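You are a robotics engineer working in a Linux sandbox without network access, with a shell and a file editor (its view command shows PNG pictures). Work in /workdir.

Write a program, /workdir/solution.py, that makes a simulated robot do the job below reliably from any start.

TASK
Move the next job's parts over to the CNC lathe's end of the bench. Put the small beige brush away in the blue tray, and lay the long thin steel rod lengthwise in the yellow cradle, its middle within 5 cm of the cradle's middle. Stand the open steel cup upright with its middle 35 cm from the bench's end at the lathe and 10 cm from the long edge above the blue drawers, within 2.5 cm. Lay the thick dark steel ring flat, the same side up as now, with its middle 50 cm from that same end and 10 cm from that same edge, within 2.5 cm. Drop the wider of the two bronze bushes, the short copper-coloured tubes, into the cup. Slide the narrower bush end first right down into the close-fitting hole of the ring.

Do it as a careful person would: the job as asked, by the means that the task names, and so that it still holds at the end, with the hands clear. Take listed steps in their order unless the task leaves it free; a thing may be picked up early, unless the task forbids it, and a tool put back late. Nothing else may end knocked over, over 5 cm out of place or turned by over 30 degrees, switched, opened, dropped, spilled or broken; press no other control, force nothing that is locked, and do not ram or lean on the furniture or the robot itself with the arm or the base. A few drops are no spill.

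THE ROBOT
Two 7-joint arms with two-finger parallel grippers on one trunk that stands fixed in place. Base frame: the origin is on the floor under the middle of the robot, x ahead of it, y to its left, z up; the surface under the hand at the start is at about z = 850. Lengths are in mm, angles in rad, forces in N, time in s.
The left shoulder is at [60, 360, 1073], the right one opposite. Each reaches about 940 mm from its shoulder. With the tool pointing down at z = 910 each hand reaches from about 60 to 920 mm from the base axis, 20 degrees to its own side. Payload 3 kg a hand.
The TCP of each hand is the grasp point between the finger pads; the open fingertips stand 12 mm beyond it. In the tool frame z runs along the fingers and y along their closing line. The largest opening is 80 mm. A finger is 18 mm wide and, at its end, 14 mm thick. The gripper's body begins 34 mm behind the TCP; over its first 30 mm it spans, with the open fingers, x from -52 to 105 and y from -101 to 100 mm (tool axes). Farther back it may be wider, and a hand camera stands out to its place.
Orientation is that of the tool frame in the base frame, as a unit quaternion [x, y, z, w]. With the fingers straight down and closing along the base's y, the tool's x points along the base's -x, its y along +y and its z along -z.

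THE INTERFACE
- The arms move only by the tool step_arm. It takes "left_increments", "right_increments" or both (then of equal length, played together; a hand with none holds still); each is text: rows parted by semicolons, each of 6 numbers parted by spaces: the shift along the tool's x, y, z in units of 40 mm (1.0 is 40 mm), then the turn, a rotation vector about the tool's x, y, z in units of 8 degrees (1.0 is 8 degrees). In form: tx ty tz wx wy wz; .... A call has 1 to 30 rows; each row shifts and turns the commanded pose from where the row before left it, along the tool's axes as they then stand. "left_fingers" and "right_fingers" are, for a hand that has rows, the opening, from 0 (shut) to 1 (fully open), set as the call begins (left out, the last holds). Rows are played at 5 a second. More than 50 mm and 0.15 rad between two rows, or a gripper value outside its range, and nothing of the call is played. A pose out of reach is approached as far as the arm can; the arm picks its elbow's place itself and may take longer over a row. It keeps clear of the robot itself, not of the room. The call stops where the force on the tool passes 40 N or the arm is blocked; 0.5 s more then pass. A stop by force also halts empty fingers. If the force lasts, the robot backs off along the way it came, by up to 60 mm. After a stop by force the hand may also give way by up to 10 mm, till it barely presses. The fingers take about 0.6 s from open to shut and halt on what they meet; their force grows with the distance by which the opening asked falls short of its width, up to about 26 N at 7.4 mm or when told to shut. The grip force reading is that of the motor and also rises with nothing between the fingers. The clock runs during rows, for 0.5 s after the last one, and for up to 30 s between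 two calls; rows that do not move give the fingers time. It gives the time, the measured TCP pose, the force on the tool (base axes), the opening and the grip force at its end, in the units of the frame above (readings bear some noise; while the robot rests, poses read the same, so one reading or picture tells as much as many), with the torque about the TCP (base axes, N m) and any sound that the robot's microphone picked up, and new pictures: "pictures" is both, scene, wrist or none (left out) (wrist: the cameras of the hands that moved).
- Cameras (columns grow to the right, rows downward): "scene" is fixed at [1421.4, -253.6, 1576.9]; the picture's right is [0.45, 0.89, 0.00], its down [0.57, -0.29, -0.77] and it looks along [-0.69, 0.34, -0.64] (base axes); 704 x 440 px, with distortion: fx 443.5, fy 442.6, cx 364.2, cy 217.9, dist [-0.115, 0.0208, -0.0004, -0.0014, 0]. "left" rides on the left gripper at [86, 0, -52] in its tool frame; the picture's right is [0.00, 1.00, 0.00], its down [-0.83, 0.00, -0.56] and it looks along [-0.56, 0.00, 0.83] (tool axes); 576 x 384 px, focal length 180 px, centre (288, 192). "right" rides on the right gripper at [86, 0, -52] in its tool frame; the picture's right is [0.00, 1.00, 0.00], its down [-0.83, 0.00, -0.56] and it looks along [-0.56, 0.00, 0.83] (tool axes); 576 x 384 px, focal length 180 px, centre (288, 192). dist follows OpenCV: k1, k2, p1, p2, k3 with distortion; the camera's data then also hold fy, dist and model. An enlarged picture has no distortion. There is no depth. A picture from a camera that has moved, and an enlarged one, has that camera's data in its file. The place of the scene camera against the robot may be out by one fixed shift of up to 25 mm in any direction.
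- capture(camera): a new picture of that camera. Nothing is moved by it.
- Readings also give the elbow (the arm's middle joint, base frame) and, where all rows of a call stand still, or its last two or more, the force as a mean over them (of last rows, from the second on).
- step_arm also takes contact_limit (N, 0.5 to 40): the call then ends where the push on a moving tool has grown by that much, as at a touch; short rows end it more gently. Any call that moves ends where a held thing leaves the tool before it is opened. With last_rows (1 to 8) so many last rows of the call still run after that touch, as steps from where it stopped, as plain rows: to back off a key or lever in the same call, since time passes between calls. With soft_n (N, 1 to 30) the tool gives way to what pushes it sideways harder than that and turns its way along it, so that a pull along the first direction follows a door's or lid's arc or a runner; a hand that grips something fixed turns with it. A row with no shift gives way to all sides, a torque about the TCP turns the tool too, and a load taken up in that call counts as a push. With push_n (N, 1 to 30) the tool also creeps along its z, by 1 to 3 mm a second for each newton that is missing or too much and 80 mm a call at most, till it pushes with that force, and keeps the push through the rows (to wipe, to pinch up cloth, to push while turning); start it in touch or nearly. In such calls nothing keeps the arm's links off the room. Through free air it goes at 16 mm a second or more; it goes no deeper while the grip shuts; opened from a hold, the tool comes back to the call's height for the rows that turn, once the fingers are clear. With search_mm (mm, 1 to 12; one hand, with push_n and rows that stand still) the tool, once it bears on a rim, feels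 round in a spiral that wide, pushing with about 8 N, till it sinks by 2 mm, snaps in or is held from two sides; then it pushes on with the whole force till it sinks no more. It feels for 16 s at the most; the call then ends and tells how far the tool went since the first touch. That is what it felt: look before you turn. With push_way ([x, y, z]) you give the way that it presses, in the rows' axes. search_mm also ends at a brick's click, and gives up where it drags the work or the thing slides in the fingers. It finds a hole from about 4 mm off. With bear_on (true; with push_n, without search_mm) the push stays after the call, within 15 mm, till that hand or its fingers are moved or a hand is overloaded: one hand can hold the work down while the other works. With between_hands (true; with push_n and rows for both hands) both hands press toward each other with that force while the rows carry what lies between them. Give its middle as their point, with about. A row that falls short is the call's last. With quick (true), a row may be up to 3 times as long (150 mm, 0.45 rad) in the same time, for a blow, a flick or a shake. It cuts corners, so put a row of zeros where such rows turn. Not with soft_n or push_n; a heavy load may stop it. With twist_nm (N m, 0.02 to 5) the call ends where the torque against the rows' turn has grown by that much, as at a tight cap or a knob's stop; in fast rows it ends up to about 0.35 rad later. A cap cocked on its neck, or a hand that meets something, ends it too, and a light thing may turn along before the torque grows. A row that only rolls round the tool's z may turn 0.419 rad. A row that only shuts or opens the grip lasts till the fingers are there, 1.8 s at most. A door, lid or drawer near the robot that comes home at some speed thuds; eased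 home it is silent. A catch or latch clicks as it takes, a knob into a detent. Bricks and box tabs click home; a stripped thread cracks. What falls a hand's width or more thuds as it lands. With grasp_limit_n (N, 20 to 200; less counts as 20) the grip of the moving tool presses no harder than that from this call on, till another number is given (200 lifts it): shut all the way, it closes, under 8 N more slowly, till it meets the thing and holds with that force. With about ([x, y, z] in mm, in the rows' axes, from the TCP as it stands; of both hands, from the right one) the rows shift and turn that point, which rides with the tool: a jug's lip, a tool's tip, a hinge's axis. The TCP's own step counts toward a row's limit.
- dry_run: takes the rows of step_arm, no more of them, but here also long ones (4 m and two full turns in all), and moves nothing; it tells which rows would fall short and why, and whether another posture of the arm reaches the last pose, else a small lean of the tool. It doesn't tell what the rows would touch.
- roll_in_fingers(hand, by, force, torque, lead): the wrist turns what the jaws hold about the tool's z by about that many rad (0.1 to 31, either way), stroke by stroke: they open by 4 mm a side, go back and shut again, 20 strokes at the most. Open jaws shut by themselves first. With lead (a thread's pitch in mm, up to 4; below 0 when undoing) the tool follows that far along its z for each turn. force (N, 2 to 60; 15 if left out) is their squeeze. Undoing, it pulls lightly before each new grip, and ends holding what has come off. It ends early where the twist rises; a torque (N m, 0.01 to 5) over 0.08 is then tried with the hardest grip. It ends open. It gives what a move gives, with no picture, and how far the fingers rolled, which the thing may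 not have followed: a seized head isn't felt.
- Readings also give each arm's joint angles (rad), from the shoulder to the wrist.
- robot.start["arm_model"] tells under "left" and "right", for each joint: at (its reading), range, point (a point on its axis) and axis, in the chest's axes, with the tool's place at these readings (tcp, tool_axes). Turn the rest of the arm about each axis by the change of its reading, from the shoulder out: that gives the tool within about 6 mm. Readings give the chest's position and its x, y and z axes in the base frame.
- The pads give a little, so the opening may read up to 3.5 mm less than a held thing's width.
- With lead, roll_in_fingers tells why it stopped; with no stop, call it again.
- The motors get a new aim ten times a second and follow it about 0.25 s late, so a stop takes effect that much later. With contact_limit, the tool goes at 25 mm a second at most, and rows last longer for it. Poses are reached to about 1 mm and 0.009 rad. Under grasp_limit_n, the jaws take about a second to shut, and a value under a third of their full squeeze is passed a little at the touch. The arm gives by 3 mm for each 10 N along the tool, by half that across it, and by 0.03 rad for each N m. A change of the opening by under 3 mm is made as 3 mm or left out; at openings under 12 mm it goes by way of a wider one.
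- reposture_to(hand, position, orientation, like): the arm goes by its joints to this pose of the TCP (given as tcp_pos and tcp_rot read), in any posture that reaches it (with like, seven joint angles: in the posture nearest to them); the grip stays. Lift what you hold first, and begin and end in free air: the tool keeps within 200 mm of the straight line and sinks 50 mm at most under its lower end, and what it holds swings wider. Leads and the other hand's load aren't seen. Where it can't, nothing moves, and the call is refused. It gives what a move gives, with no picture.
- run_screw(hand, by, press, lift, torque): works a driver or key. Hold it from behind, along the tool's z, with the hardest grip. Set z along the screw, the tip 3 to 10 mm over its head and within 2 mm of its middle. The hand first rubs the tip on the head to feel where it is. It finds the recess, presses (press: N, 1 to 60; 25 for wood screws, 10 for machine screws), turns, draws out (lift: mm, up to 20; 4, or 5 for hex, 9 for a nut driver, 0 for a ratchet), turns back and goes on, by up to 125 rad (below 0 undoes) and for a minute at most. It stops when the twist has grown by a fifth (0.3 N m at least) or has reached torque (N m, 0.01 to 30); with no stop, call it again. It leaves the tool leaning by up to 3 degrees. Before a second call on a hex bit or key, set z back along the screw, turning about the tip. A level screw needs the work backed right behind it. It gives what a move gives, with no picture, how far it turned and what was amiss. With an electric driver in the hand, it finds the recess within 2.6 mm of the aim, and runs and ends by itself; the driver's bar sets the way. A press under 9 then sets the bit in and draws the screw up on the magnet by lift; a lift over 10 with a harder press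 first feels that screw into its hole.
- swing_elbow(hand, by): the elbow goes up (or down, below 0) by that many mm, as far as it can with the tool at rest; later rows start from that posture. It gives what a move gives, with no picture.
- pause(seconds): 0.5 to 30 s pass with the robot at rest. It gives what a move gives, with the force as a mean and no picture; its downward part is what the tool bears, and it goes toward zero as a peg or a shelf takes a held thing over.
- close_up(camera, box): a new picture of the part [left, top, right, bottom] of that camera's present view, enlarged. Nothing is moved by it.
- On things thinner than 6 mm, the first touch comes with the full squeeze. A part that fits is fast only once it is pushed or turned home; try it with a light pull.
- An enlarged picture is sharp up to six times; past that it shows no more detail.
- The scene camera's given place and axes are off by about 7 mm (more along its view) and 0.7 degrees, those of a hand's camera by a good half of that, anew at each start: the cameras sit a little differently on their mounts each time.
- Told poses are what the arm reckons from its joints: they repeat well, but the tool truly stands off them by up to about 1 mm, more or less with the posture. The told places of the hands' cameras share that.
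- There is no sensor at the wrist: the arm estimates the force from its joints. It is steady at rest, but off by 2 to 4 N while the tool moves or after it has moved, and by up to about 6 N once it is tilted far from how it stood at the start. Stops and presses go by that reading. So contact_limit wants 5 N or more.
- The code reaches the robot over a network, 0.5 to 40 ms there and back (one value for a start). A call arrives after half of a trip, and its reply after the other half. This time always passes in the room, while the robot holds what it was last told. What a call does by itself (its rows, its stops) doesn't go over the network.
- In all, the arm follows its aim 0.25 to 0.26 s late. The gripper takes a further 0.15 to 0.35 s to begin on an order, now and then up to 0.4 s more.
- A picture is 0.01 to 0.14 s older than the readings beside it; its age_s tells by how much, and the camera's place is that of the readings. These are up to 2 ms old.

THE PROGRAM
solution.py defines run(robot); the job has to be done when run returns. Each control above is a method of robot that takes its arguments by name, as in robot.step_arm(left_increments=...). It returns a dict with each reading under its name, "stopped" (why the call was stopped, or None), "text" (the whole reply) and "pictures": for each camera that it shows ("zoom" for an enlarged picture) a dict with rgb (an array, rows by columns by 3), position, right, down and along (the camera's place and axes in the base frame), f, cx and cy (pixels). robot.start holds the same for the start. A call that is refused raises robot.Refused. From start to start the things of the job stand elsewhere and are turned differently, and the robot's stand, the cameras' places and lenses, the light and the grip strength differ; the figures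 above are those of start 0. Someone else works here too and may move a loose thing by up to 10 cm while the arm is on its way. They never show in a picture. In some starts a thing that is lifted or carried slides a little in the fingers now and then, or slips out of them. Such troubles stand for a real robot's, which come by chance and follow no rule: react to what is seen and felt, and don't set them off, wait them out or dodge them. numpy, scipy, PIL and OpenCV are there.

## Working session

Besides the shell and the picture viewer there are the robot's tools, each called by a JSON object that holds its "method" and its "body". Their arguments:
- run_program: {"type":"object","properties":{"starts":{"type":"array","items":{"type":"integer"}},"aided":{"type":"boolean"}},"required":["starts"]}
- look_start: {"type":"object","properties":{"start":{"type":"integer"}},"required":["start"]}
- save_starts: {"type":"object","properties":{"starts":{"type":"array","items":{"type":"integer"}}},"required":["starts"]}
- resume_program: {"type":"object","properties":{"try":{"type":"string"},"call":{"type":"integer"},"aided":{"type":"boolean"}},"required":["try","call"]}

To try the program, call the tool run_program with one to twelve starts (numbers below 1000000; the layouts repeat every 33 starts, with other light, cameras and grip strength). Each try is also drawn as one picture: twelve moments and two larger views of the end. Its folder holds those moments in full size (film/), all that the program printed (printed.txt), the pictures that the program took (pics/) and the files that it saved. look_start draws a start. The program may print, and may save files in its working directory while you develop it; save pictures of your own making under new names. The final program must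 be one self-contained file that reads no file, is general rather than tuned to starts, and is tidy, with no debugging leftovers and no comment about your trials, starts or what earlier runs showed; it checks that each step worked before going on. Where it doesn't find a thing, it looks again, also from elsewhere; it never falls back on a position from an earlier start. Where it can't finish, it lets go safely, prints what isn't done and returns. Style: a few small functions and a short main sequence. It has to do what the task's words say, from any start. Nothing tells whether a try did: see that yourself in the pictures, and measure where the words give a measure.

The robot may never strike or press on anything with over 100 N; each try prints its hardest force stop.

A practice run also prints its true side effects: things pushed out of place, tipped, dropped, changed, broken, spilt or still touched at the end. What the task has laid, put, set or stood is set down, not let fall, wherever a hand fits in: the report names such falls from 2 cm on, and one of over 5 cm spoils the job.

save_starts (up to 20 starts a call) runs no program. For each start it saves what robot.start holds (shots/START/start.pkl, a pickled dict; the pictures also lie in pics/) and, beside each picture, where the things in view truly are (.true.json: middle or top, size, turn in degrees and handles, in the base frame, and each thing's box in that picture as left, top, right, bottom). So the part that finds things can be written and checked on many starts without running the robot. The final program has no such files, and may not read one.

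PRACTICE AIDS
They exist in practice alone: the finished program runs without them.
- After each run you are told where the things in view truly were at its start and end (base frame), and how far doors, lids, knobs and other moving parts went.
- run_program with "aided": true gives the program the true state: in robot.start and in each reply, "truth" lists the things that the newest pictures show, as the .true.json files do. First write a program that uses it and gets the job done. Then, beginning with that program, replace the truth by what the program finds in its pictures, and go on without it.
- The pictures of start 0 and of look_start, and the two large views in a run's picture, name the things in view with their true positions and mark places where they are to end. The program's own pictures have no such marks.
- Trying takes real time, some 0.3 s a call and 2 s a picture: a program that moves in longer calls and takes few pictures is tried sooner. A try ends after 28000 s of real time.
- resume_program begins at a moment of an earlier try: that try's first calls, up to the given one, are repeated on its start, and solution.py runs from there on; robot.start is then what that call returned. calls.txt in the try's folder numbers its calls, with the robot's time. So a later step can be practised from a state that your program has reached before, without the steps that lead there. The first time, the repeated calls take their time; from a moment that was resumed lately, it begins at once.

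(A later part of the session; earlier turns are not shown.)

```bash
cd /workdir/dev && wc -l *.py && cat build.sh && cat p1_core.py
```

```text
   36 base.py
   43 base2.py
   18 data.py
    7 ed.py
   14 errs.py
   37 ev.py
   23 hand.py
   74 hooks.py
   13 lib.py
   13 mont.py
   32 oracle.py
  152 p1_core.py
  218 p2_things.py
  187 p3_cell.py
  234 p3_sight.py
   48 p3_truth.py
  243 p4_job.py
   26 plan_test.py
   27 rect.py
   25 replay.py
   18 tab.py
   23 x_data.py
   62 x_ins.py
   62 x_ins2.py
   14 x_probe.py
   16 x_true.py
 1665 total
#!/bin/bash
cd /workdir; cat dev/p1_core.py dev/p2_things.py dev/p3_sight.py dev/p3_cell.py dev/p4_job.py "$@" > solution.py; python3 -m pyflakes solution.py 2>/dev/null; python3 -c "import ast;ast.parse(open('solution.py').read())"
"""Moves the next job's parts to the lathe's end of the bench.

Lengths are in mm, angles in rad. A pose is a 4 x 4 matrix in the base frame. A hand's pose is
that of its TCP with z up from the fingers and x away from its camera.
"""
from contextlib import suppress
from dataclasses import dataclass, field, replace
from itertools import product

import cv2
import numpy as np
from scipy.optimize import least_squares
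from scipy.spatial.transform import Rotation

BENCH = 850.0            # height of the bench top
HOVER = 980.0            # height of an empty hand that travels
FLIP = np.array([-1.0, 1.0, -1.0])      # from a hand's axes to its tool's axes


class Trouble(Exception):
    """A step did not work."""


# ---------------------------------------------------------------- poses

def pose(x=0.0, y=0.0, z=0.0, yaw=0.0, lean_x=0.0, lean_y=0.0):
    """Poses turned by yaw, then leaned so that their lower end swings toward (lean_x, lean_y)."""
    x, y, z, yaw, lean_x, lean_y = np.broadcast_arrays(x, y, z, yaw, lean_x, lean_y)
    zero = np.zeros(x.size)
    turn = (Rotation.from_rotvec(np.c_[lean_y.ravel(), -lean_x.ravel(), zero])
            * Rotation.from_rotvec(np.c_[zero, zero, yaw.ravel()]))
    out = np.tile(np.eye(4), (x.size, 1, 1))
    out[:, :3, :3], out[:, :3, 3] = turn.as_matrix(), np.c_[x.ravel(), y.ravel(), z.ravel()]
    return out.reshape(x.shape + (4, 4))


def poses(*values):
    """The poses for all combinations of the given values."""
    return pose(*np.array(list(product(*map(np.atleast_1d, values))), float).T)


def numbers(p):
    """The six numbers that pose() takes."""
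    swing = -p[..., :2, 2]
    size = np.linalg.norm(swing, axis=-1, keepdims=True)
    lean = swing * np.arctan2(size, p[..., 2, 2:3]) / np.maximum(size, 1e-9)
    yaw = np.arctan2(p[..., 1, 0] - p[..., 0, 1], p[..., 0, 0] + p[..., 1, 1])
    return np.concatenate([p[..., :3, 3], yaw[..., None], lean], -1)


def apply(p, points):
    return points @ np.swapaxes(p[..., :3, :3], -1, -2) + p[..., None, :3, 3]


def raised(p, by):
    return pose(z=by) @ p


def apart(p, q):
    """The distance of two poses along the bench."""
    return np.linalg.norm(p[..., :2, 3] - q[..., :2, 3], axis=-1)


def wrap(angle):
    return (angle + np.pi) % (2 * np.pi) - np.pi


def grid(*values):
    return np.array(list(product(*map(np.atleast_1d, values))), float)


# ---------------------------------------------------------------- arms

class Arm:
    """One arm: its last readings, its reach and its moves."""
    STRETCH, WRIST_UP, WRIST_BACK = 719.0, 207.0, 88.0

    def __init__(self, robot, name):
        self.robot, self.name = robot, name
        self.side = 1 if name == "left" else -1
        self.shoulder = np.add(robot.start["chest position"], robot.start["arm_model"][name]["point"][0])
        self.rest = pose(470, self.side * 340, 1100)
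        self.camera_error = np.zeros(6)
        self.shut = False
        self.read(robot.start)

    def read(self, reply):
        self.pose = pose(*reply[self.name + "_tcp_pos"])
        self.pose[:3, :3] = Rotation.from_quat(reply[self.name + "_tcp_rot"]).as_matrix() * FLIP
        self.width = reply[self.name + "_grip_width"]

    def spare_reach(self, p):
        way = apply(p, np.array([[0, 0, self.WRIST_UP]]))[..., 0, :] - self.shoulder
        up = (way * p[..., :3, 2]).sum(-1)
        out = np.sqrt((way ** 2).sum(-1) - up ** 2)
        return self.STRETCH - np.hypot(out - self.WRIST_BACK, up)

    def wrist(self, p):
        """The yaw at the middle of the last joint's range, and how far the pose is turned from it."""
        n = numbers(p)
        middle = np.arctan2(n[..., 1] - self.shoulder[1], n[..., 0] - self.shoulder[0]) - self.side * np.pi / 4
        return middle, wrap(n[..., 3] - middle)

    def play(self, rows, opening=None, **options):
        options[self.name + "_increments"] = ";".join(" ".join(f"{v:.5f}" for v in row) for row in rows)
        if opening is not None:
            options[self.name + "_fingers"], self.shut = opening / 80, opening == 0
        reply = self.robot.step_arm(**options)
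        self.read(reply)
        return not reply["stopped"]

    def move(self, goal, step=48.0, **options):
        """Goes straight to a pose, easing in and out; tells whether it got there with no stop."""
        ends = np.array([self.pose, goal])
        first, last = np.c_[numbers(ends)[:, :3], sum(self.wrist(ends)), numbers(ends)[:, 4:]]
        way = last - first
        count = int(1.5 * max(np.linalg.norm(way[:3]) / step, np.linalg.norm(way[3:]) / 0.145)) + 2
        s = np.linspace(0, 1, count + 1)
        return self.follow(pose(*(first + np.outer(s * s * (3 - 2 * s), way)).T), **options)

    def follow(self, path, **options):
        steps = np.linalg.inv(path[:-1]) @ path[1:]
        turns = np.degrees(Rotation.from_matrix(steps[:, :3, :3]).as_rotvec())
        rows = np.c_[steps[:, :3, 3] * FLIP / 40, turns * FLIP / 8]
        return all(self.play(rows[i:i + 30], **options) for i in range(0, len(rows), 30))

    def rise(self, height, **options):
        by = height - self.pose[2, 3]
        return by < 3 or self.move(raised(self.pose, by), step=20, **options)

    def travel(self, goal, **options):
        """Takes the empty hand to a pose by a way over everything on the bench."""
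        if not (self.rise(min(HOVER, goal[2, 3])) and self.move(goal, **options)):
            raise Trouble(f"the {self.name} arm was stopped on its way")

    def grip(self, opening):
        return self.play(np.zeros((4, 6)), opening)

    def holds(self):
        return self.shut and self.width > 4


def hand_points(opening):
    """Points on the underside of a hand with its fingers at this opening."""
    half = opening / 2
    finger = np.r_[grid([-9, 0, 9], [half, half + 7, half + 14], -12),
                   grid([-10, 10], half + 19, 13), grid([-10, 10], half + 24, 22)]
    body = np.r_[grid([-20, 0, 20], np.linspace(-101, 101, 21), 34), grid([-28, 28], np.linspace(-100, 100, 9), 95)]
    block = grid([29, 40, 52], [-17, 0, 17], 44)
    camera = np.r_[grid(-90, [-22, 0, 22], 46), grid([-106, -72, -50], [-22, 0, 22], 62)]
    return np.r_[finger, finger * [1, -1, 1], body, block, camera]
```

```bash
cd /workdir/dev && cat p2_things.py
```

```text
# ---------------------------------------------------------------- things

@dataclass(eq=False)
class Thing:
    """A thing on the bench. Its own origin is the middle of its foot, its own x its long way."""
    name: str
    blocks: list                    # what it takes up: x, y, half length, half width, rounding, height
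    turns: int = 2                  # in how many turns about z it looks the same
    floor: float = 0.0              # height of the floor on which it bears other things
    width: float = 0.0              # between the shut fingers
    opening: float = 0.0            # of the fingers that go round it
    carry: float = 925.0            # height of its foot when it is carried
    grasps: list = field(default_factory=list)      # the hand's pose in the thing's frame, and its cost
    pose: np.ndarray = None         # where it was last seen or put
    seen_from: float = np.inf       # how far off the camera was that gave this pose
    lost: bool = True               # whether it has to be looked for
    blocked: list = field(default_factory=list)     # the poses that a hand could not get down to
    track: list = field(default_factory=list)       # its sightings since it last moved

    def turned(self, p):
        """For each pose, all those that look the same."""
        return p[..., None, :, :] @ pose(yaw=np.arange(self.turns) * 2 * np.pi / self.turns)

    def top(self):
        return np.array([[0.0, 0.0, self.blocks[0][5]]])

    def box(self):
        _, _, a, b, _, height = self.blocks[0]
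        return grid([-a, a], [-b, b], [0, height])

    def footprint(self):
        _, _, a, b, rounding, _ = self.blocks[0]
        if rounding >= a:
            return circle(a, 0, 24)
        return grid(np.linspace(-a, a, int(a / 4)), [-b, 0, b], 0)


def circle(radius, z, count):
    angle = np.arange(count) * 2 * np.pi / count
    return np.c_[radius * np.cos(angle), radius * np.sin(angle), np.full(count, float(z))]


def grasps(along, across, height, leans, rolls=(0,), lean_cost=0.08):
    """Grasps with the middle of the pads at the given places, leaned by so many degrees."""
    found = []
    for x, y, lean, roll in grid(along, across, leans, rolls):
        hand = pose(x, y, height, 0, np.radians(lean), np.radians(roll)) @ pose(z=3.5)
        lowest = apply(hand, hand_points(40))[:, 2].min()
        if lowest > -6:
            cost = lean_cost * abs(lean) + abs(roll) + ((x - np.mean(along)) / 30) ** 2
            found.append((raised(hand, max(0, 2 - lowest)), cost))
    return found


def round_thing(name, radius, height, **rest):
    return Thing(name, [(0, 0, radius, radius, radius, height)], turns=24, **rest)


def make_things():
    leans = (0, -8, 8, -16, 16)
    walls = [(0, s * 58.5, 85, 1.5, 0, 30) for s in (-1, 1)] + [(s * 83.5, 0, 1.5, 60, 0, 30) for s in (-1, 1)]
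    wedges = [(a * 130, b * y, 20, half, 0, top) for a, b in product((-1, 1), repeat=2)
              for y, half, top in ((54, 31, 28), (64, 21, 45), (74, 11, 62))]
    return [
        Thing("cradle", [(0, 0, 150, 85, 0, 10)] + wedges, floor=10),
        Thing("tray", [(0, 0, 85, 60, 0, 4)] + walls, floor=4),
        Thing("brush", [(0, 0, 47.5, 18, 0, 34)], width=36, opening=56,
              grasps=grasps((-26, -13, 0, 13, 26), 0, 25, (0, -12, 12, -22, 22, 30, 38))),
        Thing("rod", [(0, 0, 150, 9, 0, 16)], turns=1, width=17, opening=40, carry=950,
              grasps=[(g @ pose(yaw=yaw), cost) for g, cost in grasps(-28, 0, 8, (0, -14, 14), (0, -7, 7))
                      for yaw in (0, np.pi)]),
        round_thing("cup", 35, 60, floor=8, width=70, opening=80, grasps=grasps(0, 0, 37, leans, lean_cost=0.5)),
        round_thing("ring", 40, 25, width=26, opening=39, grasps=grasps(0, (-26.6, 26.6), 16, leans, lean_cost=0.5)),
        round_thing("wide bush", 20, 35, width=39, opening=58, grasps=grasps(0, 0, 27, leans, lean_cost=0.5)),
        round_thing("narrow bush", 16, 35, width=31.5, opening=50, grasps=grasps(0, 0, 26.5, leans, lean_cost=3)),
    ]


# ---------------------------------------------------------------- planning

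PLACES = {"cup": pose(100, 350), "ring": pose(100, 500)}      # from the long edge and from the lathe's end
RELAY_COST = 10


@dataclass
class Goal:
    """Where a thing is to go."""
    thing: Thing
    sites: callable                 # gives the poses that will do, with their costs
    reached: callable = None
    host: Thing = None              # what takes the thing up
    deliver: callable = None        # how it gets there, unless it is plainly set down


def clearance(points, things, floor):
    """For each set of points, how near it comes to those parts of the things that stand over a floor."""
    least = np.full(len(points), 60.0)
    points = points.astype(np.float32)
    middles = points[:, :, :2].mean(1)
    spread = np.linalg.norm(points[:, :, :2] - middles[:, None], axis=-1).max(initial=0)
    for thing in things:
        for x, y, a, b, rounding, height in thing.blocks:
            block = (thing.pose @ pose(x, y)).astype(np.float32)
            top = block[2, 3] + height
            near = np.linalg.norm(middles - block[:2, 3], axis=1) < spread + np.hypot(a, b) + 60
            if top > floor + 1 and near.any():
                out = np.abs((points[near, :, :2] - block[:2, 3]) @ block[:2, :2]) - np.float32([a, b]) + rounding
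                beside = np.hypot(*np.maximum(out, 0).transpose(2, 0, 1)) - rounding
                least[near] = np.minimum(least[near], np.maximum(beside, points[near, :, 2] - top).min(1))
    return least


def squeeze(room, least, ample):
    """A cost that grows as room gets short."""
    return np.where(room < least, np.inf, 10 * (np.maximum(ample - room, 0) / (ample - least)) ** 2)


def hover_over(hand):
    return raised(hand, np.maximum(HOVER - hand[..., 2, 3], 60))


def hand_costs(arm, thing, grasp, sites, others):
    """For each site of the thing, the best pose of a hand that has it in this grasp, and its cost."""
    hands = thing.turned(sites) @ grasp
    turn = arm.wrist(hands)[1]
    cost = (squeeze(np.minimum(arm.spare_reach(hands), arm.spare_reach(hover_over(hands)) + 4), 8, 40)
            + squeeze(2.86 - np.abs(turn), 0.15, 0.6) + 0.3 * np.abs(turn - arm.side * np.pi / 4))
    for blocked in thing.blocked:
        cost += 15 * (np.abs(hands - blocked)[..., :3, :] < [0.4, 0.4, 0.4, 10]).all((-1, -2))
    able = np.isfinite(cost)
    room = clearance(apply(hands[able], hand_points(thing.opening)), others, sites[:, 2, 3].min())
    cost[able] += squeeze(room, 4, 22)
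    best = np.arange(len(sites)), cost.argmin(1)
    return hands[best], cost[best]


def best_moves(arm, thing, fixed, fixed_costs, sites, others):
    """For each site, the best move of one arm between it and one of the fixed sites: cost, grasp, hand."""
    best = [(np.inf, None, None)] * len(sites)
    for grasp, grasp_cost in thing.grasps:
        hands, costs = hand_costs(arm, thing, grasp, fixed, others)
        i = (costs + fixed_costs).argmin()
        if np.isfinite(costs[i]):
            totals = grasp_cost + costs[i] + fixed_costs[i] + hand_costs(arm, thing, grasp, sites, others)[1]
            best = [old if old[0] <= total else (total, grasp, hands[i]) for old, total in zip(best, totals)]
    return best


def with_room(thing, sites, costs, others, least, ample):
    """Those sites that leave room round the thing, the best first, with their costs."""
    room = clearance(apply(sites, thing.footprint()), others, sites[:, 2, 3].min())
    costs = costs + squeeze(room, least, ample)
    order = np.argsort(costs)[:np.isfinite(costs).sum()]
    return sites[order], costs[order]


def free_sites(cell, thing):
    """Places on the bare bench between the arms."""
    yaws = 0 if thing.turns > 2 else np.radians(np.arange(0, 360 // thing.turns, 15))
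    sites = poses(cell.corner[0, 3] + np.arange(50, 280, 20), np.arange(-200, 201, 20), BENCH, yaws)
    sites = sites[np.min([apart(sites, cell.corner @ place) for place in PLACES.values()], axis=0) > 110]
    costs = (sites[:, 1, 3] / 150) ** 2 + ((sites[:, 0, 3] - cell.corner[0, 3] - 120) / 100) ** 2
    far = np.max([np.linalg.norm(sites[:, :2, 3] - arm.shoulder[:2], axis=1) for arm in cell.arms], axis=0)
    sites, costs = with_room(thing, sites, costs + squeeze(820 - far, 0, 60), cell.others(thing), 8, 45)
    return sites[:250], costs[:250]


def plan(cell, goal):
    """The next move toward a goal, or None: the arm, its grasp, its pose at the thing, and the goal of this move."""
    thing = goal.thing
    others, here = cell.others(thing), thing.pose[None]
    sites, costs = goal.sites()
    if not len(sites):
        return None
    options = []
    for arm in cell.arms:
        moves = best_moves(arm, thing, here, np.zeros(1), sites, others)
        options += [(cost + extra, arm, grasp, hand, goal) for (cost, grasp, hand), extra in zip(moves, costs)]
    spots, spot_costs = free_sites(cell, thing)
    if min(option[0] for option in options) > RELAY_COST and len(spots):
        onward = np.min([[move[0] for move in best_moves(arm, thing, sites, costs, spots, others)]
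                         for arm in cell.arms], axis=0) + spot_costs
        relay = Goal(thing, lambda: with_room(thing, spots, onward, cell.others(thing), 8, 12))
        for arm in cell.arms:
            moves = best_moves(arm, thing, here, np.zeros(1), spots, others)
            options += [(cost + extra + RELAY_COST, arm, grasp, hand, relay)
                        for (cost, grasp, hand), extra in zip(moves, onward)]
    cost, *move = min(options, key=lambda option: option[0])
    return move if np.isfinite(cost) else None


def aside(cell, thing):
    return Goal(thing, lambda: free_sites(cell, thing))


def plan_clearing(cell, goal):
    """The next move of a loose thing that is in the way of a goal."""
    for other in cell.others(goal.thing):
        if other.grasps and other is not goal.host:
            kept, other.pose = other.pose, None
            helps = plan(cell, goal)
            other.pose = kept
            move = helps and plan(cell, aside(cell, other))
            if move:
                return move
    raise Trouble(f"no hand can bring the {goal.thing.name} to its place")


def best_landing(cell, arm, grasp, goal):
    """The pose in which the hand sets down what it holds."""
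    sites, costs = goal.sites()
    if len(sites):
        hands, hand_cost = hand_costs(arm, goal.thing, grasp, sites, cell.others(goal.thing))
        total = costs + hand_cost + 0.3 * np.abs(arm.wrist(hands)[1] - arm.wrist(arm.pose)[1])
        if np.isfinite(total.min()):
            return hands[total.argmin()]
    raise Trouble(f"the {goal.thing.name} cannot be set down")
```

```bash
cd /workdir/dev && cat p4_job.py
```

```text
# ---------------------------------------------------------------- handling

def lower(arm, goal, step=4.0, force=6):
    """Goes down till it touches; gives how far it stays over the goal."""
    for _ in range(3):
        height = arm.pose[2, 3]
        if arm.move(goal, step, contact_limit=force) or height - arm.pose[2, 3] < 2:
            break
    return arm.pose[2, 3] - goal[2, 3]


def aim(cell, arm, thing, hand):
    """Looks at a thing; gives the pose to take it in, or None if things no longer lie as planned."""
    planned = thing.pose
    cell.look(arm, thing)
    moved = thing.pose @ np.linalg.inv(planned)
    room = clearance(apply(moved @ hand[None], hand_points(thing.opening)), cell.others(thing), thing.pose[2, 3])[0]
    if thing.lost or apart(thing.pose, planned) > 20 or abs(numbers(moved)[3]) > 0.2 or room < 3:
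        return None
    return moved @ hand


def approach(cell, arm, thing, hand):
    """Comes down over a thing, and aims from high up and again from close by."""
    cell.go(arm, hover_over(hand), opening=thing.opening)
    hand = aim(cell, arm, thing, hand)
    if hand is not None:
        arm.move(raised(hand, 45), step=20, contact_limit=10)
        return aim(cell, arm, thing, hand)


def foot(hand, grasp):
    """The height of what a hand holds."""
    return (hand @ np.linalg.inv(grasp))[2, 3]


def take(cell, arm, thing, grasp, hand):
    if not arm.move(raised(hand, 40), contact_limit=10) or lower(arm, hand, step=6) > 3:
        thing.blocked.append(hand)
        raise Trouble(f"the hand does not get down to the {thing.name}")
    arm.grip(0)
    if abs(arm.width - thing.width) > 5:
        arm.grip(thing.opening)
        raise Trouble(f"the {thing.name} is not between the fingers")
    arm.rise(arm.pose[2, 3] + thing.carry - foot(arm.pose, grasp))
    if thing.name == "rod" and arm.holds() and not cell.view(arm).rod_is_level(arm.pose):
        lower(arm, hand, step=6)
        let_go(arm, thing)
        raise Trouble("the rod hangs askew")


def carry(cell, arm, grasp, goal, landing=best_landing):
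    """Brings what the hand holds over its best site, as it looks from there; gives the hand's pose at the site."""
    for looks in range(4):
        hand = landing(cell, arm, grasp, goal)
        over = raised(hand, goal.thing.carry - foot(hand, grasp))
        if looks and apart(over, arm.pose) < 10 and np.abs(over - arm.pose)[:3, :3].max() < 0.3:
            return hand
        if not (arm.holds() and arm.move(over, step=25) and arm.holds()):
            raise Trouble(f"the {goal.thing.name} was lost on the way")
        cell.look(arm, goal.host, goal.thing, grasp)
        if goal.host and goal.host.lost:
            raise Trouble(f"the {goal.host.name} does not show")
    return hand


def let_go(arm, thing):
    arm.grip(min(thing.opening, arm.width + 12))


def set_down(cell, arm, grasp, goal):
    hand = carry(cell, arm, grasp, goal)
    arm.move(raised(hand, 25), step=15, contact_limit=10)
    gap = lower(arm, raised(hand, -4), step=3)
    print('   set down gap', round(gap - 4, 1))
    if gap > 20:
        raise Trouble(f"something is in the way of the {goal.thing.name}")
    let_go(arm, goal.thing)


def drop_in(cell, arm, grasp, goal):
    hand = carry(cell, arm, grasp, goal)
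    if lower(arm, raised(hand, -14)) > 9:
        raise Trouble(f"the {goal.thing.name} does not go in")
    let_go(arm, goal.thing)


def dipped(side, shift, depth, lean):
    """The narrow bush in the frame of the hole's mouth, leaned by so many degrees about one edge of its foot."""
    return pose(0, side * (16 + shift), -depth) @ pose(lean_y=-side * np.radians(lean)) @ pose(0, -side * 16)


def best_dip(cell, arm, grasp, goal):
    """The cost of dipping the bush into its hole, the hand's upright pose at the mouth, and the side to lean to."""
    options = []
    for side in (1, -1):
        leaned = dipped(side, 0, 0, 18) @ grasp
        hands, costs = hand_costs(arm, goal.thing, leaned, goal.sites()[0], cell.others(goal.thing))
        options.append((costs[0], hands[0] @ np.linalg.inv(leaned) @ grasp, side))
    return min(options, key=lambda option: option[0])


def slide_in(cell, arm, grasp, goal):
    """Dips the bush's edge into the hole, rights the bush against the hole's side, lowers it and presses it home."""
    mouth = carry(cell, arm, grasp, goal, lambda *args: best_dip(*args)[1]) @ np.linalg.inv(grasp)
    cost, _, side = best_dip(cell, arm, grasp, goal)
    if not np.isfinite(cost):
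        raise Trouble("there is no room to lean the narrow bush")
    arm.move(mouth @ dipped(side, -3, -12, 18) @ grasp, step=15, contact_limit=10)
    touch = 8 - lower(arm, mouth @ dipped(side, -3, 8, 18) @ grasp, step=2.5)
    k = np.arange(25)
    arm.follow(mouth @ dipped(side, np.interp(k, [0, 7, 21], [-3, 1.5, 4]), touch + np.interp(k, [0, 7, 18, 24], [0, 1.5, 2.5, 6]),
                              np.interp(k, [7, 21], [18, 0])) @ grasp)
    gap = lower(arm, raised(arm.pose, (mouth @ grasp)[2, 3] - 15 - arm.pose[2, 3]), step=3)
    print('   slide touch', round(touch, 1), 'gap', round(gap, 1), 'side', side)
    if gap > 12 or not arm.holds():
        raise Trouble("the narrow bush does not go in")
    let_go(arm, goal.thing)
    press_home(arm, pose(*arm.pose[:2, 3], BENCH + goal.thing.top()[0, 2] + 12, numbers(arm.pose)[3]))


def press_home(arm, hand):
    arm.rise(hand[2, 3] + 28)
    arm.move(raised(hand, 28), opening=6)
    print('   press', round(lower(arm, raised(hand, -4), step=3, force=12) - 4, 1))


def put_aside(cell, arm, thing, grasp):
    """Lets go safely of what the hand holds."""
    arm.rise(arm.pose[2, 3] + thing.carry - foot(arm.pose, grasp))
    with suppress(Trouble):
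        set_down(cell, arm, grasp, aside(cell, thing))
    if arm.holds():
        lower(arm, raised(arm.pose, BENCH - 4 - foot(arm.pose, grasp)))
        let_go(arm, thing)


def shift(cell, arm, grasp, hand, goal):
    """Makes one planned move of a thing, and looks where it has come to."""
    thing = goal.thing
    print(thing.name, arm.name, 'direct' if goal.reached else 'relay', numbers(hand).round(2), numbers(grasp).round(2))
    hand = approach(cell, arm, thing, hand)
    if hand is None or goal.reached and goal.reached():
        print('   replan')
        return
    try:
        take(cell, arm, thing, grasp, hand)
        (goal.deliver or set_down)(cell, arm, grasp, goal)
    except Trouble as trouble:
        print(f"Trying again, as {trouble}.")
        if arm.holds():
            put_aside(cell, arm, thing, grasp)
    cell.expect(thing, arm.pose @ np.linalg.inv(grasp))
    arm.rise(HOVER)
    arm.grip(thing.opening)
    cell.look(arm, thing)


def bring(cell, goal):
    """Moves a thing, from hand to hand where it must, till it is seen at its goal; gives the number of moves."""
    for moves in range(12):
        for thing in filter(None, (goal.host, goal.thing)):
            cell.find(thing)
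        if goal.reached():
            return moves
        shift(cell, *(plan(cell, goal) or plan_clearing(cell, goal)))
    raise Trouble(f"the {goal.thing.name} does not get to its place")


# ---------------------------------------------------------------- the job

def within(thing, host):
    """The numbers of a thing's pose in another one's frame."""
    return numbers(np.linalg.inv(host.pose) @ thing.pose)


def brush_in_tray(cell, brush, tray):
    def sites():
        local = poses(np.arange(-54, 55, 9), np.arange(-32, 33, 8), tray.floor, np.radians(np.arange(0, 180, 12)))
        local = local[(np.abs(apply(local, brush.footprint())[..., :2]) < [82, 57]).all((1, 2))]
        return with_room(brush, tray.pose @ local, apart(local, pose()) / 50, cell.others(brush), 5, 14)

    def reached():
        x, y = within(brush, tray)[:2]
        return abs(x) < 66 and abs(y) < 42
    return Goal(brush, sites, reached, tray)


def rod_in_cradle(rod, cradle):
    def sites():
        along, roll = grid((0, 7, 14, 21), np.radians((0, -5, 5, -10, 10, -16, 16))).T
        local = pose(along, 0, cradle.floor + 8, 0, 0, roll) @ pose(z=-8)
        return np.concatenate(cradle.turned(cradle.pose)[:, None] @ local), np.tile(abs(along - 7) / 10 + 12 * abs(roll), 2)

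    def reached():
        x, y, _, yaw = within(rod, cradle)[:4]
        return np.hypot(x, y) < 38 and abs(y) < 18 and abs(np.sin(yaw)) < 0.1
    return Goal(rod, sites, reached, cradle)


def on_its_place(cell, thing):
    place, play = cell.corner @ PLACES[thing.name], poses((-6, 0, 6), (-6, 0, 6))
    return Goal(thing, lambda: with_room(thing, place @ play, apart(play, pose()), cell.others(thing), 3, 10),
                lambda: apart(thing.pose, place) < 17)


def bush_in(bush, host, deliver):
    return Goal(bush, lambda: (raised(host.pose, host.top()[0, 2])[None], np.zeros(1)),
                lambda: apart(bush.pose, host.pose) < 14 and bush.pose[2, 3] < BENCH + 9, host, deliver)


def work(cell):
    """Goes through the job, and again till a fresh look shows all of it done; gives what isn't done."""
    cradle, tray, brush, rod, cup, ring, wide, narrow = cell.things.values()
    goals = [brush_in_tray(cell, brush, tray), rod_in_cradle(rod, cradle), on_its_place(cell, cup),
             on_its_place(cell, ring), bush_in(wide, cup, drop_in), bush_in(narrow, ring, slide_in)]
    for again in range(4):
        moves, troubles = 0, []
        for goal in goals:
            goal.thing.lost |= again > 0
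            try:
                moves += bring(cell, goal)
            except Trouble as trouble:
                troubles.append(trouble)
        if not moves:
            break
    return troubles


def run(robot):
    cell = Cell(robot)
    try:
        cell.survey()
        troubles = work(cell)
    except (Trouble, robot.Refused) as trouble:
        troubles = [trouble]
    for trouble in troubles:
        print("Not done:", trouble)
    for arm in cell.arms:
        with suppress(Trouble, robot.Refused):
            arm.travel(arm.rest)
```

```bash
cd /workdir/dev && cat p3_sight.py
```

```text
# ---------------------------------------------------------------- how things look

def marks(line, count, facing=0, radius=0.0, reverse=0.0):
    """Marks spread along an edge whose brighter side is on its left.

    A mark holds its place, the edge's way, the side from which it shows (facing: 1 from the right, -1 from the
    left, 0 from above), the radius of a round body about the line, and the credit for reversed contrast."""
    line = np.asarray(line, float)
    legs = np.diff(line, axis=0)
    run = np.r_[0, np.cumsum(np.linalg.norm(legs, axis=1))]
    at = (np.arange(count) + 0.5) * run[-1] / count
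    leg = np.searchsorted(run, at) - 1
    way = legs[leg] / np.diff(run)[leg, None]
    side = facing * np.cross(way, [0, 0, 1]) if facing else np.tile([0, 0, 1], (count, 1))
    return np.c_[line[leg] + way * (at - run[leg])[:, None], way, side, np.zeros(count) + radius, np.full(count, reverse)]


def loop(a, b, rounding, z):
    """A closed outline with rounded corners, anticlockwise."""
    corners = np.repeat([[1, 1, 0], [-1, 1, 0], [-1, -1, 0], [1, -1, 0]], 24, axis=0)
    line = circle(rounding, z, 96) + corners * [a - rounding, b - rounding, 0]
    return np.r_[line, line[:1]]


def rim(radius, z, count, hole=False, **rest):
    return marks(loop(radius, radius, radius, z)[::-1 if hole else 1], count, **rest)


def flanks(start, end, count, radius, **rest):
    """The two outlines of a round body."""
    return np.r_[marks([start, end], count, radius=radius, **rest),
                 marks([end, start], count, radius=np.flip(radius), **rest)]


def walls(top, foot, count):
    """The outline of a solid with upright walls: its top where these face away, else its foot."""
    return np.r_[marks(top, count, facing=-1), marks(top * [1, 1, 0] + [0, 0, foot], count, facing=1)]


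@dataclass(eq=False)
class Looks:
    """What a thing shows in a picture."""
    colour: str
    spots: np.ndarray       # points that have this colour
    edges: list             # groups of marks, each with the layer of the picture in which it shows
    enough: float = 0.75    # the share of the marks that has to be in view


def bush_looks(radius):
    return Looks("tan", circle(radius - 2.5, 35, 12),
                 [("warm", rim(radius - 0.25, 35, 32)), ("light", rim(radius - 5.4, 35, 32, hole=True)),
                  ("warm", np.r_[rim(radius - 1, 0, 20, facing=1), flanks([0, 0, 3], [0, 0, 30], 5, radius - 0.5)])])


def rod_looks():
    butt, shoulder, tip, taper = [-150, 0, 8], [60, 0, 8], [150, 0, 8], np.linspace(6.5, 3, 10)
    gable = np.array([[0, 8, 4.6], [0, 0, 9.2], [0, -8, 4.6]])
    return Looks("green", grid(np.linspace(-145, 55, 20), [-3, 3], 10), [
        ("light", flanks(butt, shoulder, 16, 8.6, reverse=0.7)),
        ("green", np.r_[flanks(butt, shoulder, 16, 8.6), flanks(shoulder, tip, 10, taper)]),
        ("light", flanks(shoulder, tip, 10, taper - 1.5, reverse=0.3)),
        ("light", np.r_[marks(gable + butt, 10, reverse=1), marks(gable + shoulder, 8, reverse=1)])])


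def make_looks():
    half = np.array([[150, -85, 62], [150, -23, 10], [150, 23, 10], [150, 85, 62], [110, 85, 62], [109.5, 85, 10],
                     [-109.5, 85, 10], [-110, 85, 62], [-150, 85, 62]], float)
    return {
        "corner": Looks("grey", grid([30, 100, 170], [30, 100, 170], 0),
                        [("cold", marks([[0, 600, 0], [0, 100, 0]], 40)), ("light", marks([[450, 0, 0], [10, 0, 0]], 40))]),
        "cradle": Looks("yellow", grid([-90, 90], [-60, -30, 30, 60], 10),
                        [("yellow", walls(np.r_[half, half[1:] * [-1, -1, 1]], 0, 90))]),
        "tray": Looks("blue", grid([-70, 0, 70], [-48, 48], 20), [("blue", walls(loop(85, 60, 8, 30), 0, 70))]),
        "brush": Looks("beige", grid([-32, -11, 11, 32], [-8, 8], 33), [("tan", walls(loop(47, 17.5, 13, 33), 17, 50))]),
        "rod": rod_looks(),
        "cup": Looks("grey", circle(30, 60, 12),
                     [("light", rim(25.7, 60, 36, hole=True)), ("light", rim(35, 60, 36, reverse=0.7)),
                      ("light", np.r_[rim(35, 1, 24, facing=1, reverse=1), flanks([0, 0, 3], [0, 0, 55], 6, 35, reverse=1)])]),
        "ring": Looks("grey", circle(28, 25, 12),
                      [("light", rim(16, 24.5, 36, hole=True)), ("light", rim(39.7, 1, 36, facing=1, reverse=1)),
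                       ("light", np.r_[rim(39, 24, 36, facing=1, reverse=0.5), rim(40, 24.5, 36, facing=-1, reverse=1)])]),
        "wide bush": bush_looks(20),
        "narrow bush": bush_looks(16),
    }


# ---------------------------------------------------------------- pictures

def ramp(value, low, high):
    return np.clip((value - low) / (high - low), 0, 1)


def sample(image, pixels):
    return cv2.remap(image, pixels, None, cv2.INTER_LINEAR)


def slopes(layer, noise, blur=1.0):
    """The layer's gradient, scaled so that every clear edge has a crest of about one."""
    slope = np.dstack(np.gradient(cv2.GaussianBlur(layer, (0, 0), blur))[::-1])
    return slope / (cv2.dilate(np.linalg.norm(slope, axis=2), np.ones((5, 5))) + noise)[..., None]


def mount(error):
    """The small shift and turn by which a camera sits off its told place."""
    out = pose(*error[:3])
    out[:3, :3] = Rotation.from_rotvec(error[3:]).as_matrix()
    return out


class View:
    """A picture of a hand's camera."""
    BENCH_POINTS = grid(np.arange(590, 950, 12), np.arange(-500, 650, 12), BENCH)

    def __init__(self, picture, hand, opening, error=np.zeros(6)):
        self.told = pose(*picture["position"])
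        self.told[:3, :3] = np.array([picture["right"], picture["down"], picture["along"]]).T
        self.camera = self.told @ mount(error)
        self.f, self.centre = picture["f"], np.array([picture["cx"], picture["cy"]]) - 0.5
        rgb = cv2.GaussianBlur(picture["rgb"].astype(np.float32) / 255, (0, 0), 0.7)
        self.open = np.ones(rgb.shape[:2], np.float32)
        for side in (1, -1):
            self.hide(hand, np.r_[grid([-11, 11], side * (opening / 2 + np.array([-3, 17])), -14),
                                  grid([-11, 11], side * (opening / 2 - 3), 14),
                                  grid([-14, 14], side * (opening / 2 + np.array([6, 42])), 34)])
        self.hide(hand, grid([-23, 23], [-104, 104], [32, 50]))
        self.colours = self.sort_colours(rgb)
        self.bronze = cv2.dilate(cv2.blur(self.colours["tan"], (3, 3)), np.ones((5, 5)))
        warm = rgb[..., 0] - rgb[..., 2]
        self.slopes = {name: slopes(self.colours[name], 0.03, 1.6) for name in ("tan", "yellow", "blue", "green")}
        self.slopes.update(light=slopes(np.log(rgb.mean(2) + 0.05), 0.012), warm=slopes(warm, 0.006),
                           cold=slopes(-warm, 0.003))

    def sort_colours(self, rgb):
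        """How much each pixel has of each colour. The rod is a shade greener than the bench."""
        hue, saturation, value = cv2.split(cv2.cvtColor(rgb, cv2.COLOR_RGB2HSV))
        strong = ramp(saturation, 0.2, 0.34) * ramp(saturation * value, 0.02, 0.06)
        colours = {name: strong * ramp(hue, low - 3, low + 3) * ramp(hue, high + 3, high - 3)
                   for name, low, high in (("tan", 20, 42), ("yellow", 42, 64), ("blue", 208, 232))}
        grey = 1 - strong
        green = cv2.GaussianBlur(np.log((rgb[..., 1] + 0.04) / (rgb @ np.float32([0.4, 0, 0.6]) + 0.04)), (0, 0), 1)
        bench = self.pixels(apply(np.linalg.inv(self.camera), self.BENCH_POINTS))[None]
        bare = sample(grey * self.open, bench) > 0.9
        green -= np.median(sample(green, bench)[bare]) if bare.any() else 0
        return dict(colours, grey=grey, green=grey * ramp(green, 0, 0.025),
                    beige=colours["tan"] * ramp(saturation, 0.58, 0.48) * ramp(value, 0.25, 0.4))

    def hide(self, frame, corners):
        pixels = self.pixels(apply(np.linalg.inv(self.camera) @ frame, corners))
        cv2.fillConvexPoly(self.open, cv2.convexHull(pixels.astype(np.int32)), 0)

    def shift(self, error, point):
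        """How far a point that was seen moves along its level with a better guess of the camera's error."""
        camera = self.told @ mount(error)
        ray = camera[:3, :3] @ apply(np.linalg.inv(self.camera), point)[0]
        return (camera[:3, 3] + ray * (point[0, 2] - camera[2, 3]) / ray[2] - point[0])[:2]

    def distance(self, site):
        return np.linalg.norm(site[:3, 3] - self.camera[:3, 3])

    def pixels(self, points):
        return (points[..., :2] * (self.f / np.maximum(points[..., 2:], 10)) + self.centre).astype(np.float32)

    def on_plane(self, pixels, z):
        rays = np.c_[(pixels - self.centre) / self.f, np.ones(len(pixels))] @ self.camera[:3, :3].T
        return self.camera[:3, 3] + rays * ((z - self.camera[2, 3]) / np.minimum(rays[:, 2], -0.05))[:, None]

    def match(self, layer, group, frames, free):
        """For each pose: how well the marks lie on edges, how many are in view, and how many face the camera."""
        place = apply(frames, group[:, :3])
        way, side = (group[:, i:i + 3] @ frames[:, :3, :3].transpose(0, 2, 1) for i in (3, 6))
        normal = np.cross(way, place)
        normal /= np.linalg.norm(normal, axis=-1, keepdims=True)
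        pixels = self.pixels(place - group[:, 9:10] * normal)
        slope = sample(self.slopes[layer], pixels) / np.linalg.norm(normal[..., :2], axis=-1, keepdims=True)
        across = slope[..., 0] * normal[..., 0] + slope[..., 1] * normal[..., 1]
        along = slope[..., 0] * normal[..., 1] - slope[..., 1] * normal[..., 0]
        fit = np.maximum(np.maximum(across, -across * group[:, 10]) - along ** 2 / (np.abs(across) + 0.3), 0)
        faces = (side * place).sum(-1) < 0
        shows = faces * sample(free, pixels)
        return (fit * shows).sum(1) / (shows.sum(1) + 0.01), shows.sum(1), faces.sum(1)

    def score(self, looks, sites, every=1):
        """How well the picture shows a thing at each of these poses, and how much of it would be in view."""
        frames = (np.linalg.inv(self.camera) @ sites).astype(np.float32)
        free = self.open * (1 - self.bronze) if looks.colour == "grey" else self.open
        fit, shows, faces = np.array([self.match(layer, group[::every].astype(np.float32), frames, free)
                                      for layer, group in looks.edges]).transpose(1, 0, 2)
        fit = np.exp((shows * np.log(fit + 0.02)).sum(0) / (shows.sum(0) + 1e-6)) - 0.02
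        share = shows.sum(0) / np.maximum(faces.sum(0), 1)
        spots = self.pixels(apply(frames, looks.spots.astype(np.float32)))
        free = sample(free, spots)
        colour = (sample(self.colours[looks.colour], spots) * free).sum(1) / (free.sum(1) + 0.01)
        return fit * ramp(share / looks.enough, 0.5, 1) * ramp(colour, 0.1, 0.55), share

    def guesses(self, looks, levels, count, rng):
        """Poses on these levels that put a mark of the thing's first group on one of the picture's edges."""
        layer, group = looks.edges[0]
        slope = self.slopes[layer]
        crests = np.argwhere(np.linalg.norm(slope, axis=2) * self.open > 0.4)
        if not len(crests):
            return np.zeros((0, 4, 4))
        rows, columns = crests[rng.integers(len(crests), size=count)].T
        m, level = rng.choice(group, count), rng.choice(levels, count)
        pixels, across = np.c_[columns, rows], slope[rows, columns]
        here = self.on_plane(pixels, level + m[:, 2])
        way = self.on_plane(pixels + across[:, ::-1] * [-1, 1], level + m[:, 2]) - here
        yaw = np.arctan2(way[:, 1], way[:, 0]) - np.arctan2(m[:, 4], m[:, 3])
        return pose(*here.T, yaw) @ pose(*-(m[:, :3] + m[:, 9:10] * np.cross(m[:, 3:6], [0, 0, 1])).T)

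    def settle(self, looks, sites, rng, reach=60.0, pull=0.0):
        """Shifts and turns poses till they fit, at some cost for leaving the first; gives the best and its score."""
        extent, first = np.abs(looks.edges[0][1][:, :2]).max(), sites[0]
        for keep, size in zip((10, 8, 6, 4, 2, 1, 1, 1), np.geomspace(reach, 2, 8)):
            sites = sites[np.argsort(-self.score(looks, sites)[0])[:keep]]
            steps = rng.choice([-size, 0, size], (150, 3)) * 30 ** -rng.random((150, 3))
            steps[0] = 0
            tried = sites[:, None] @ pose(steps[:, 0], steps[:, 1], 0, steps[:, 2] / extent)
            scores = self.score(looks, tried.reshape(-1, 4, 4))[0].reshape(len(sites), -1) - pull * apart(tried, first)
            sites = tried[np.arange(len(sites)), scores.argmax(1)]
        return sites[scores.max(1).argmax()], scores.max()

    def rod_is_level(self, hand):
        """Whether the rod in a hand runs level from the fingers to under the camera."""
        tilts = np.arange(-24, 25, 3)
        frames = poses(0, range(-2, 3), (-9, -6, -3), 0, np.radians(tilts))
        frames = np.linalg.inv(self.camera) @ pose(*numbers(hand)[:4]) @ frames
        sides = grid([-15, -88], 8, 4.6), grid([-88, -15], -8, 4.6)
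        right, wrong = (self.match("green", np.concatenate([marks(side[::way], 20) for side in sides]), frames, self.open)[0]
                        for way in (1, -1))
        fit = (right - wrong).reshape(-1, len(tilts)).max(0)
        print('   rod level', fit.max().round(2), tilts[fit.argmax()])
        return fit.max() > 0.35 and abs(tilts[fit.argmax()]) < 10
```

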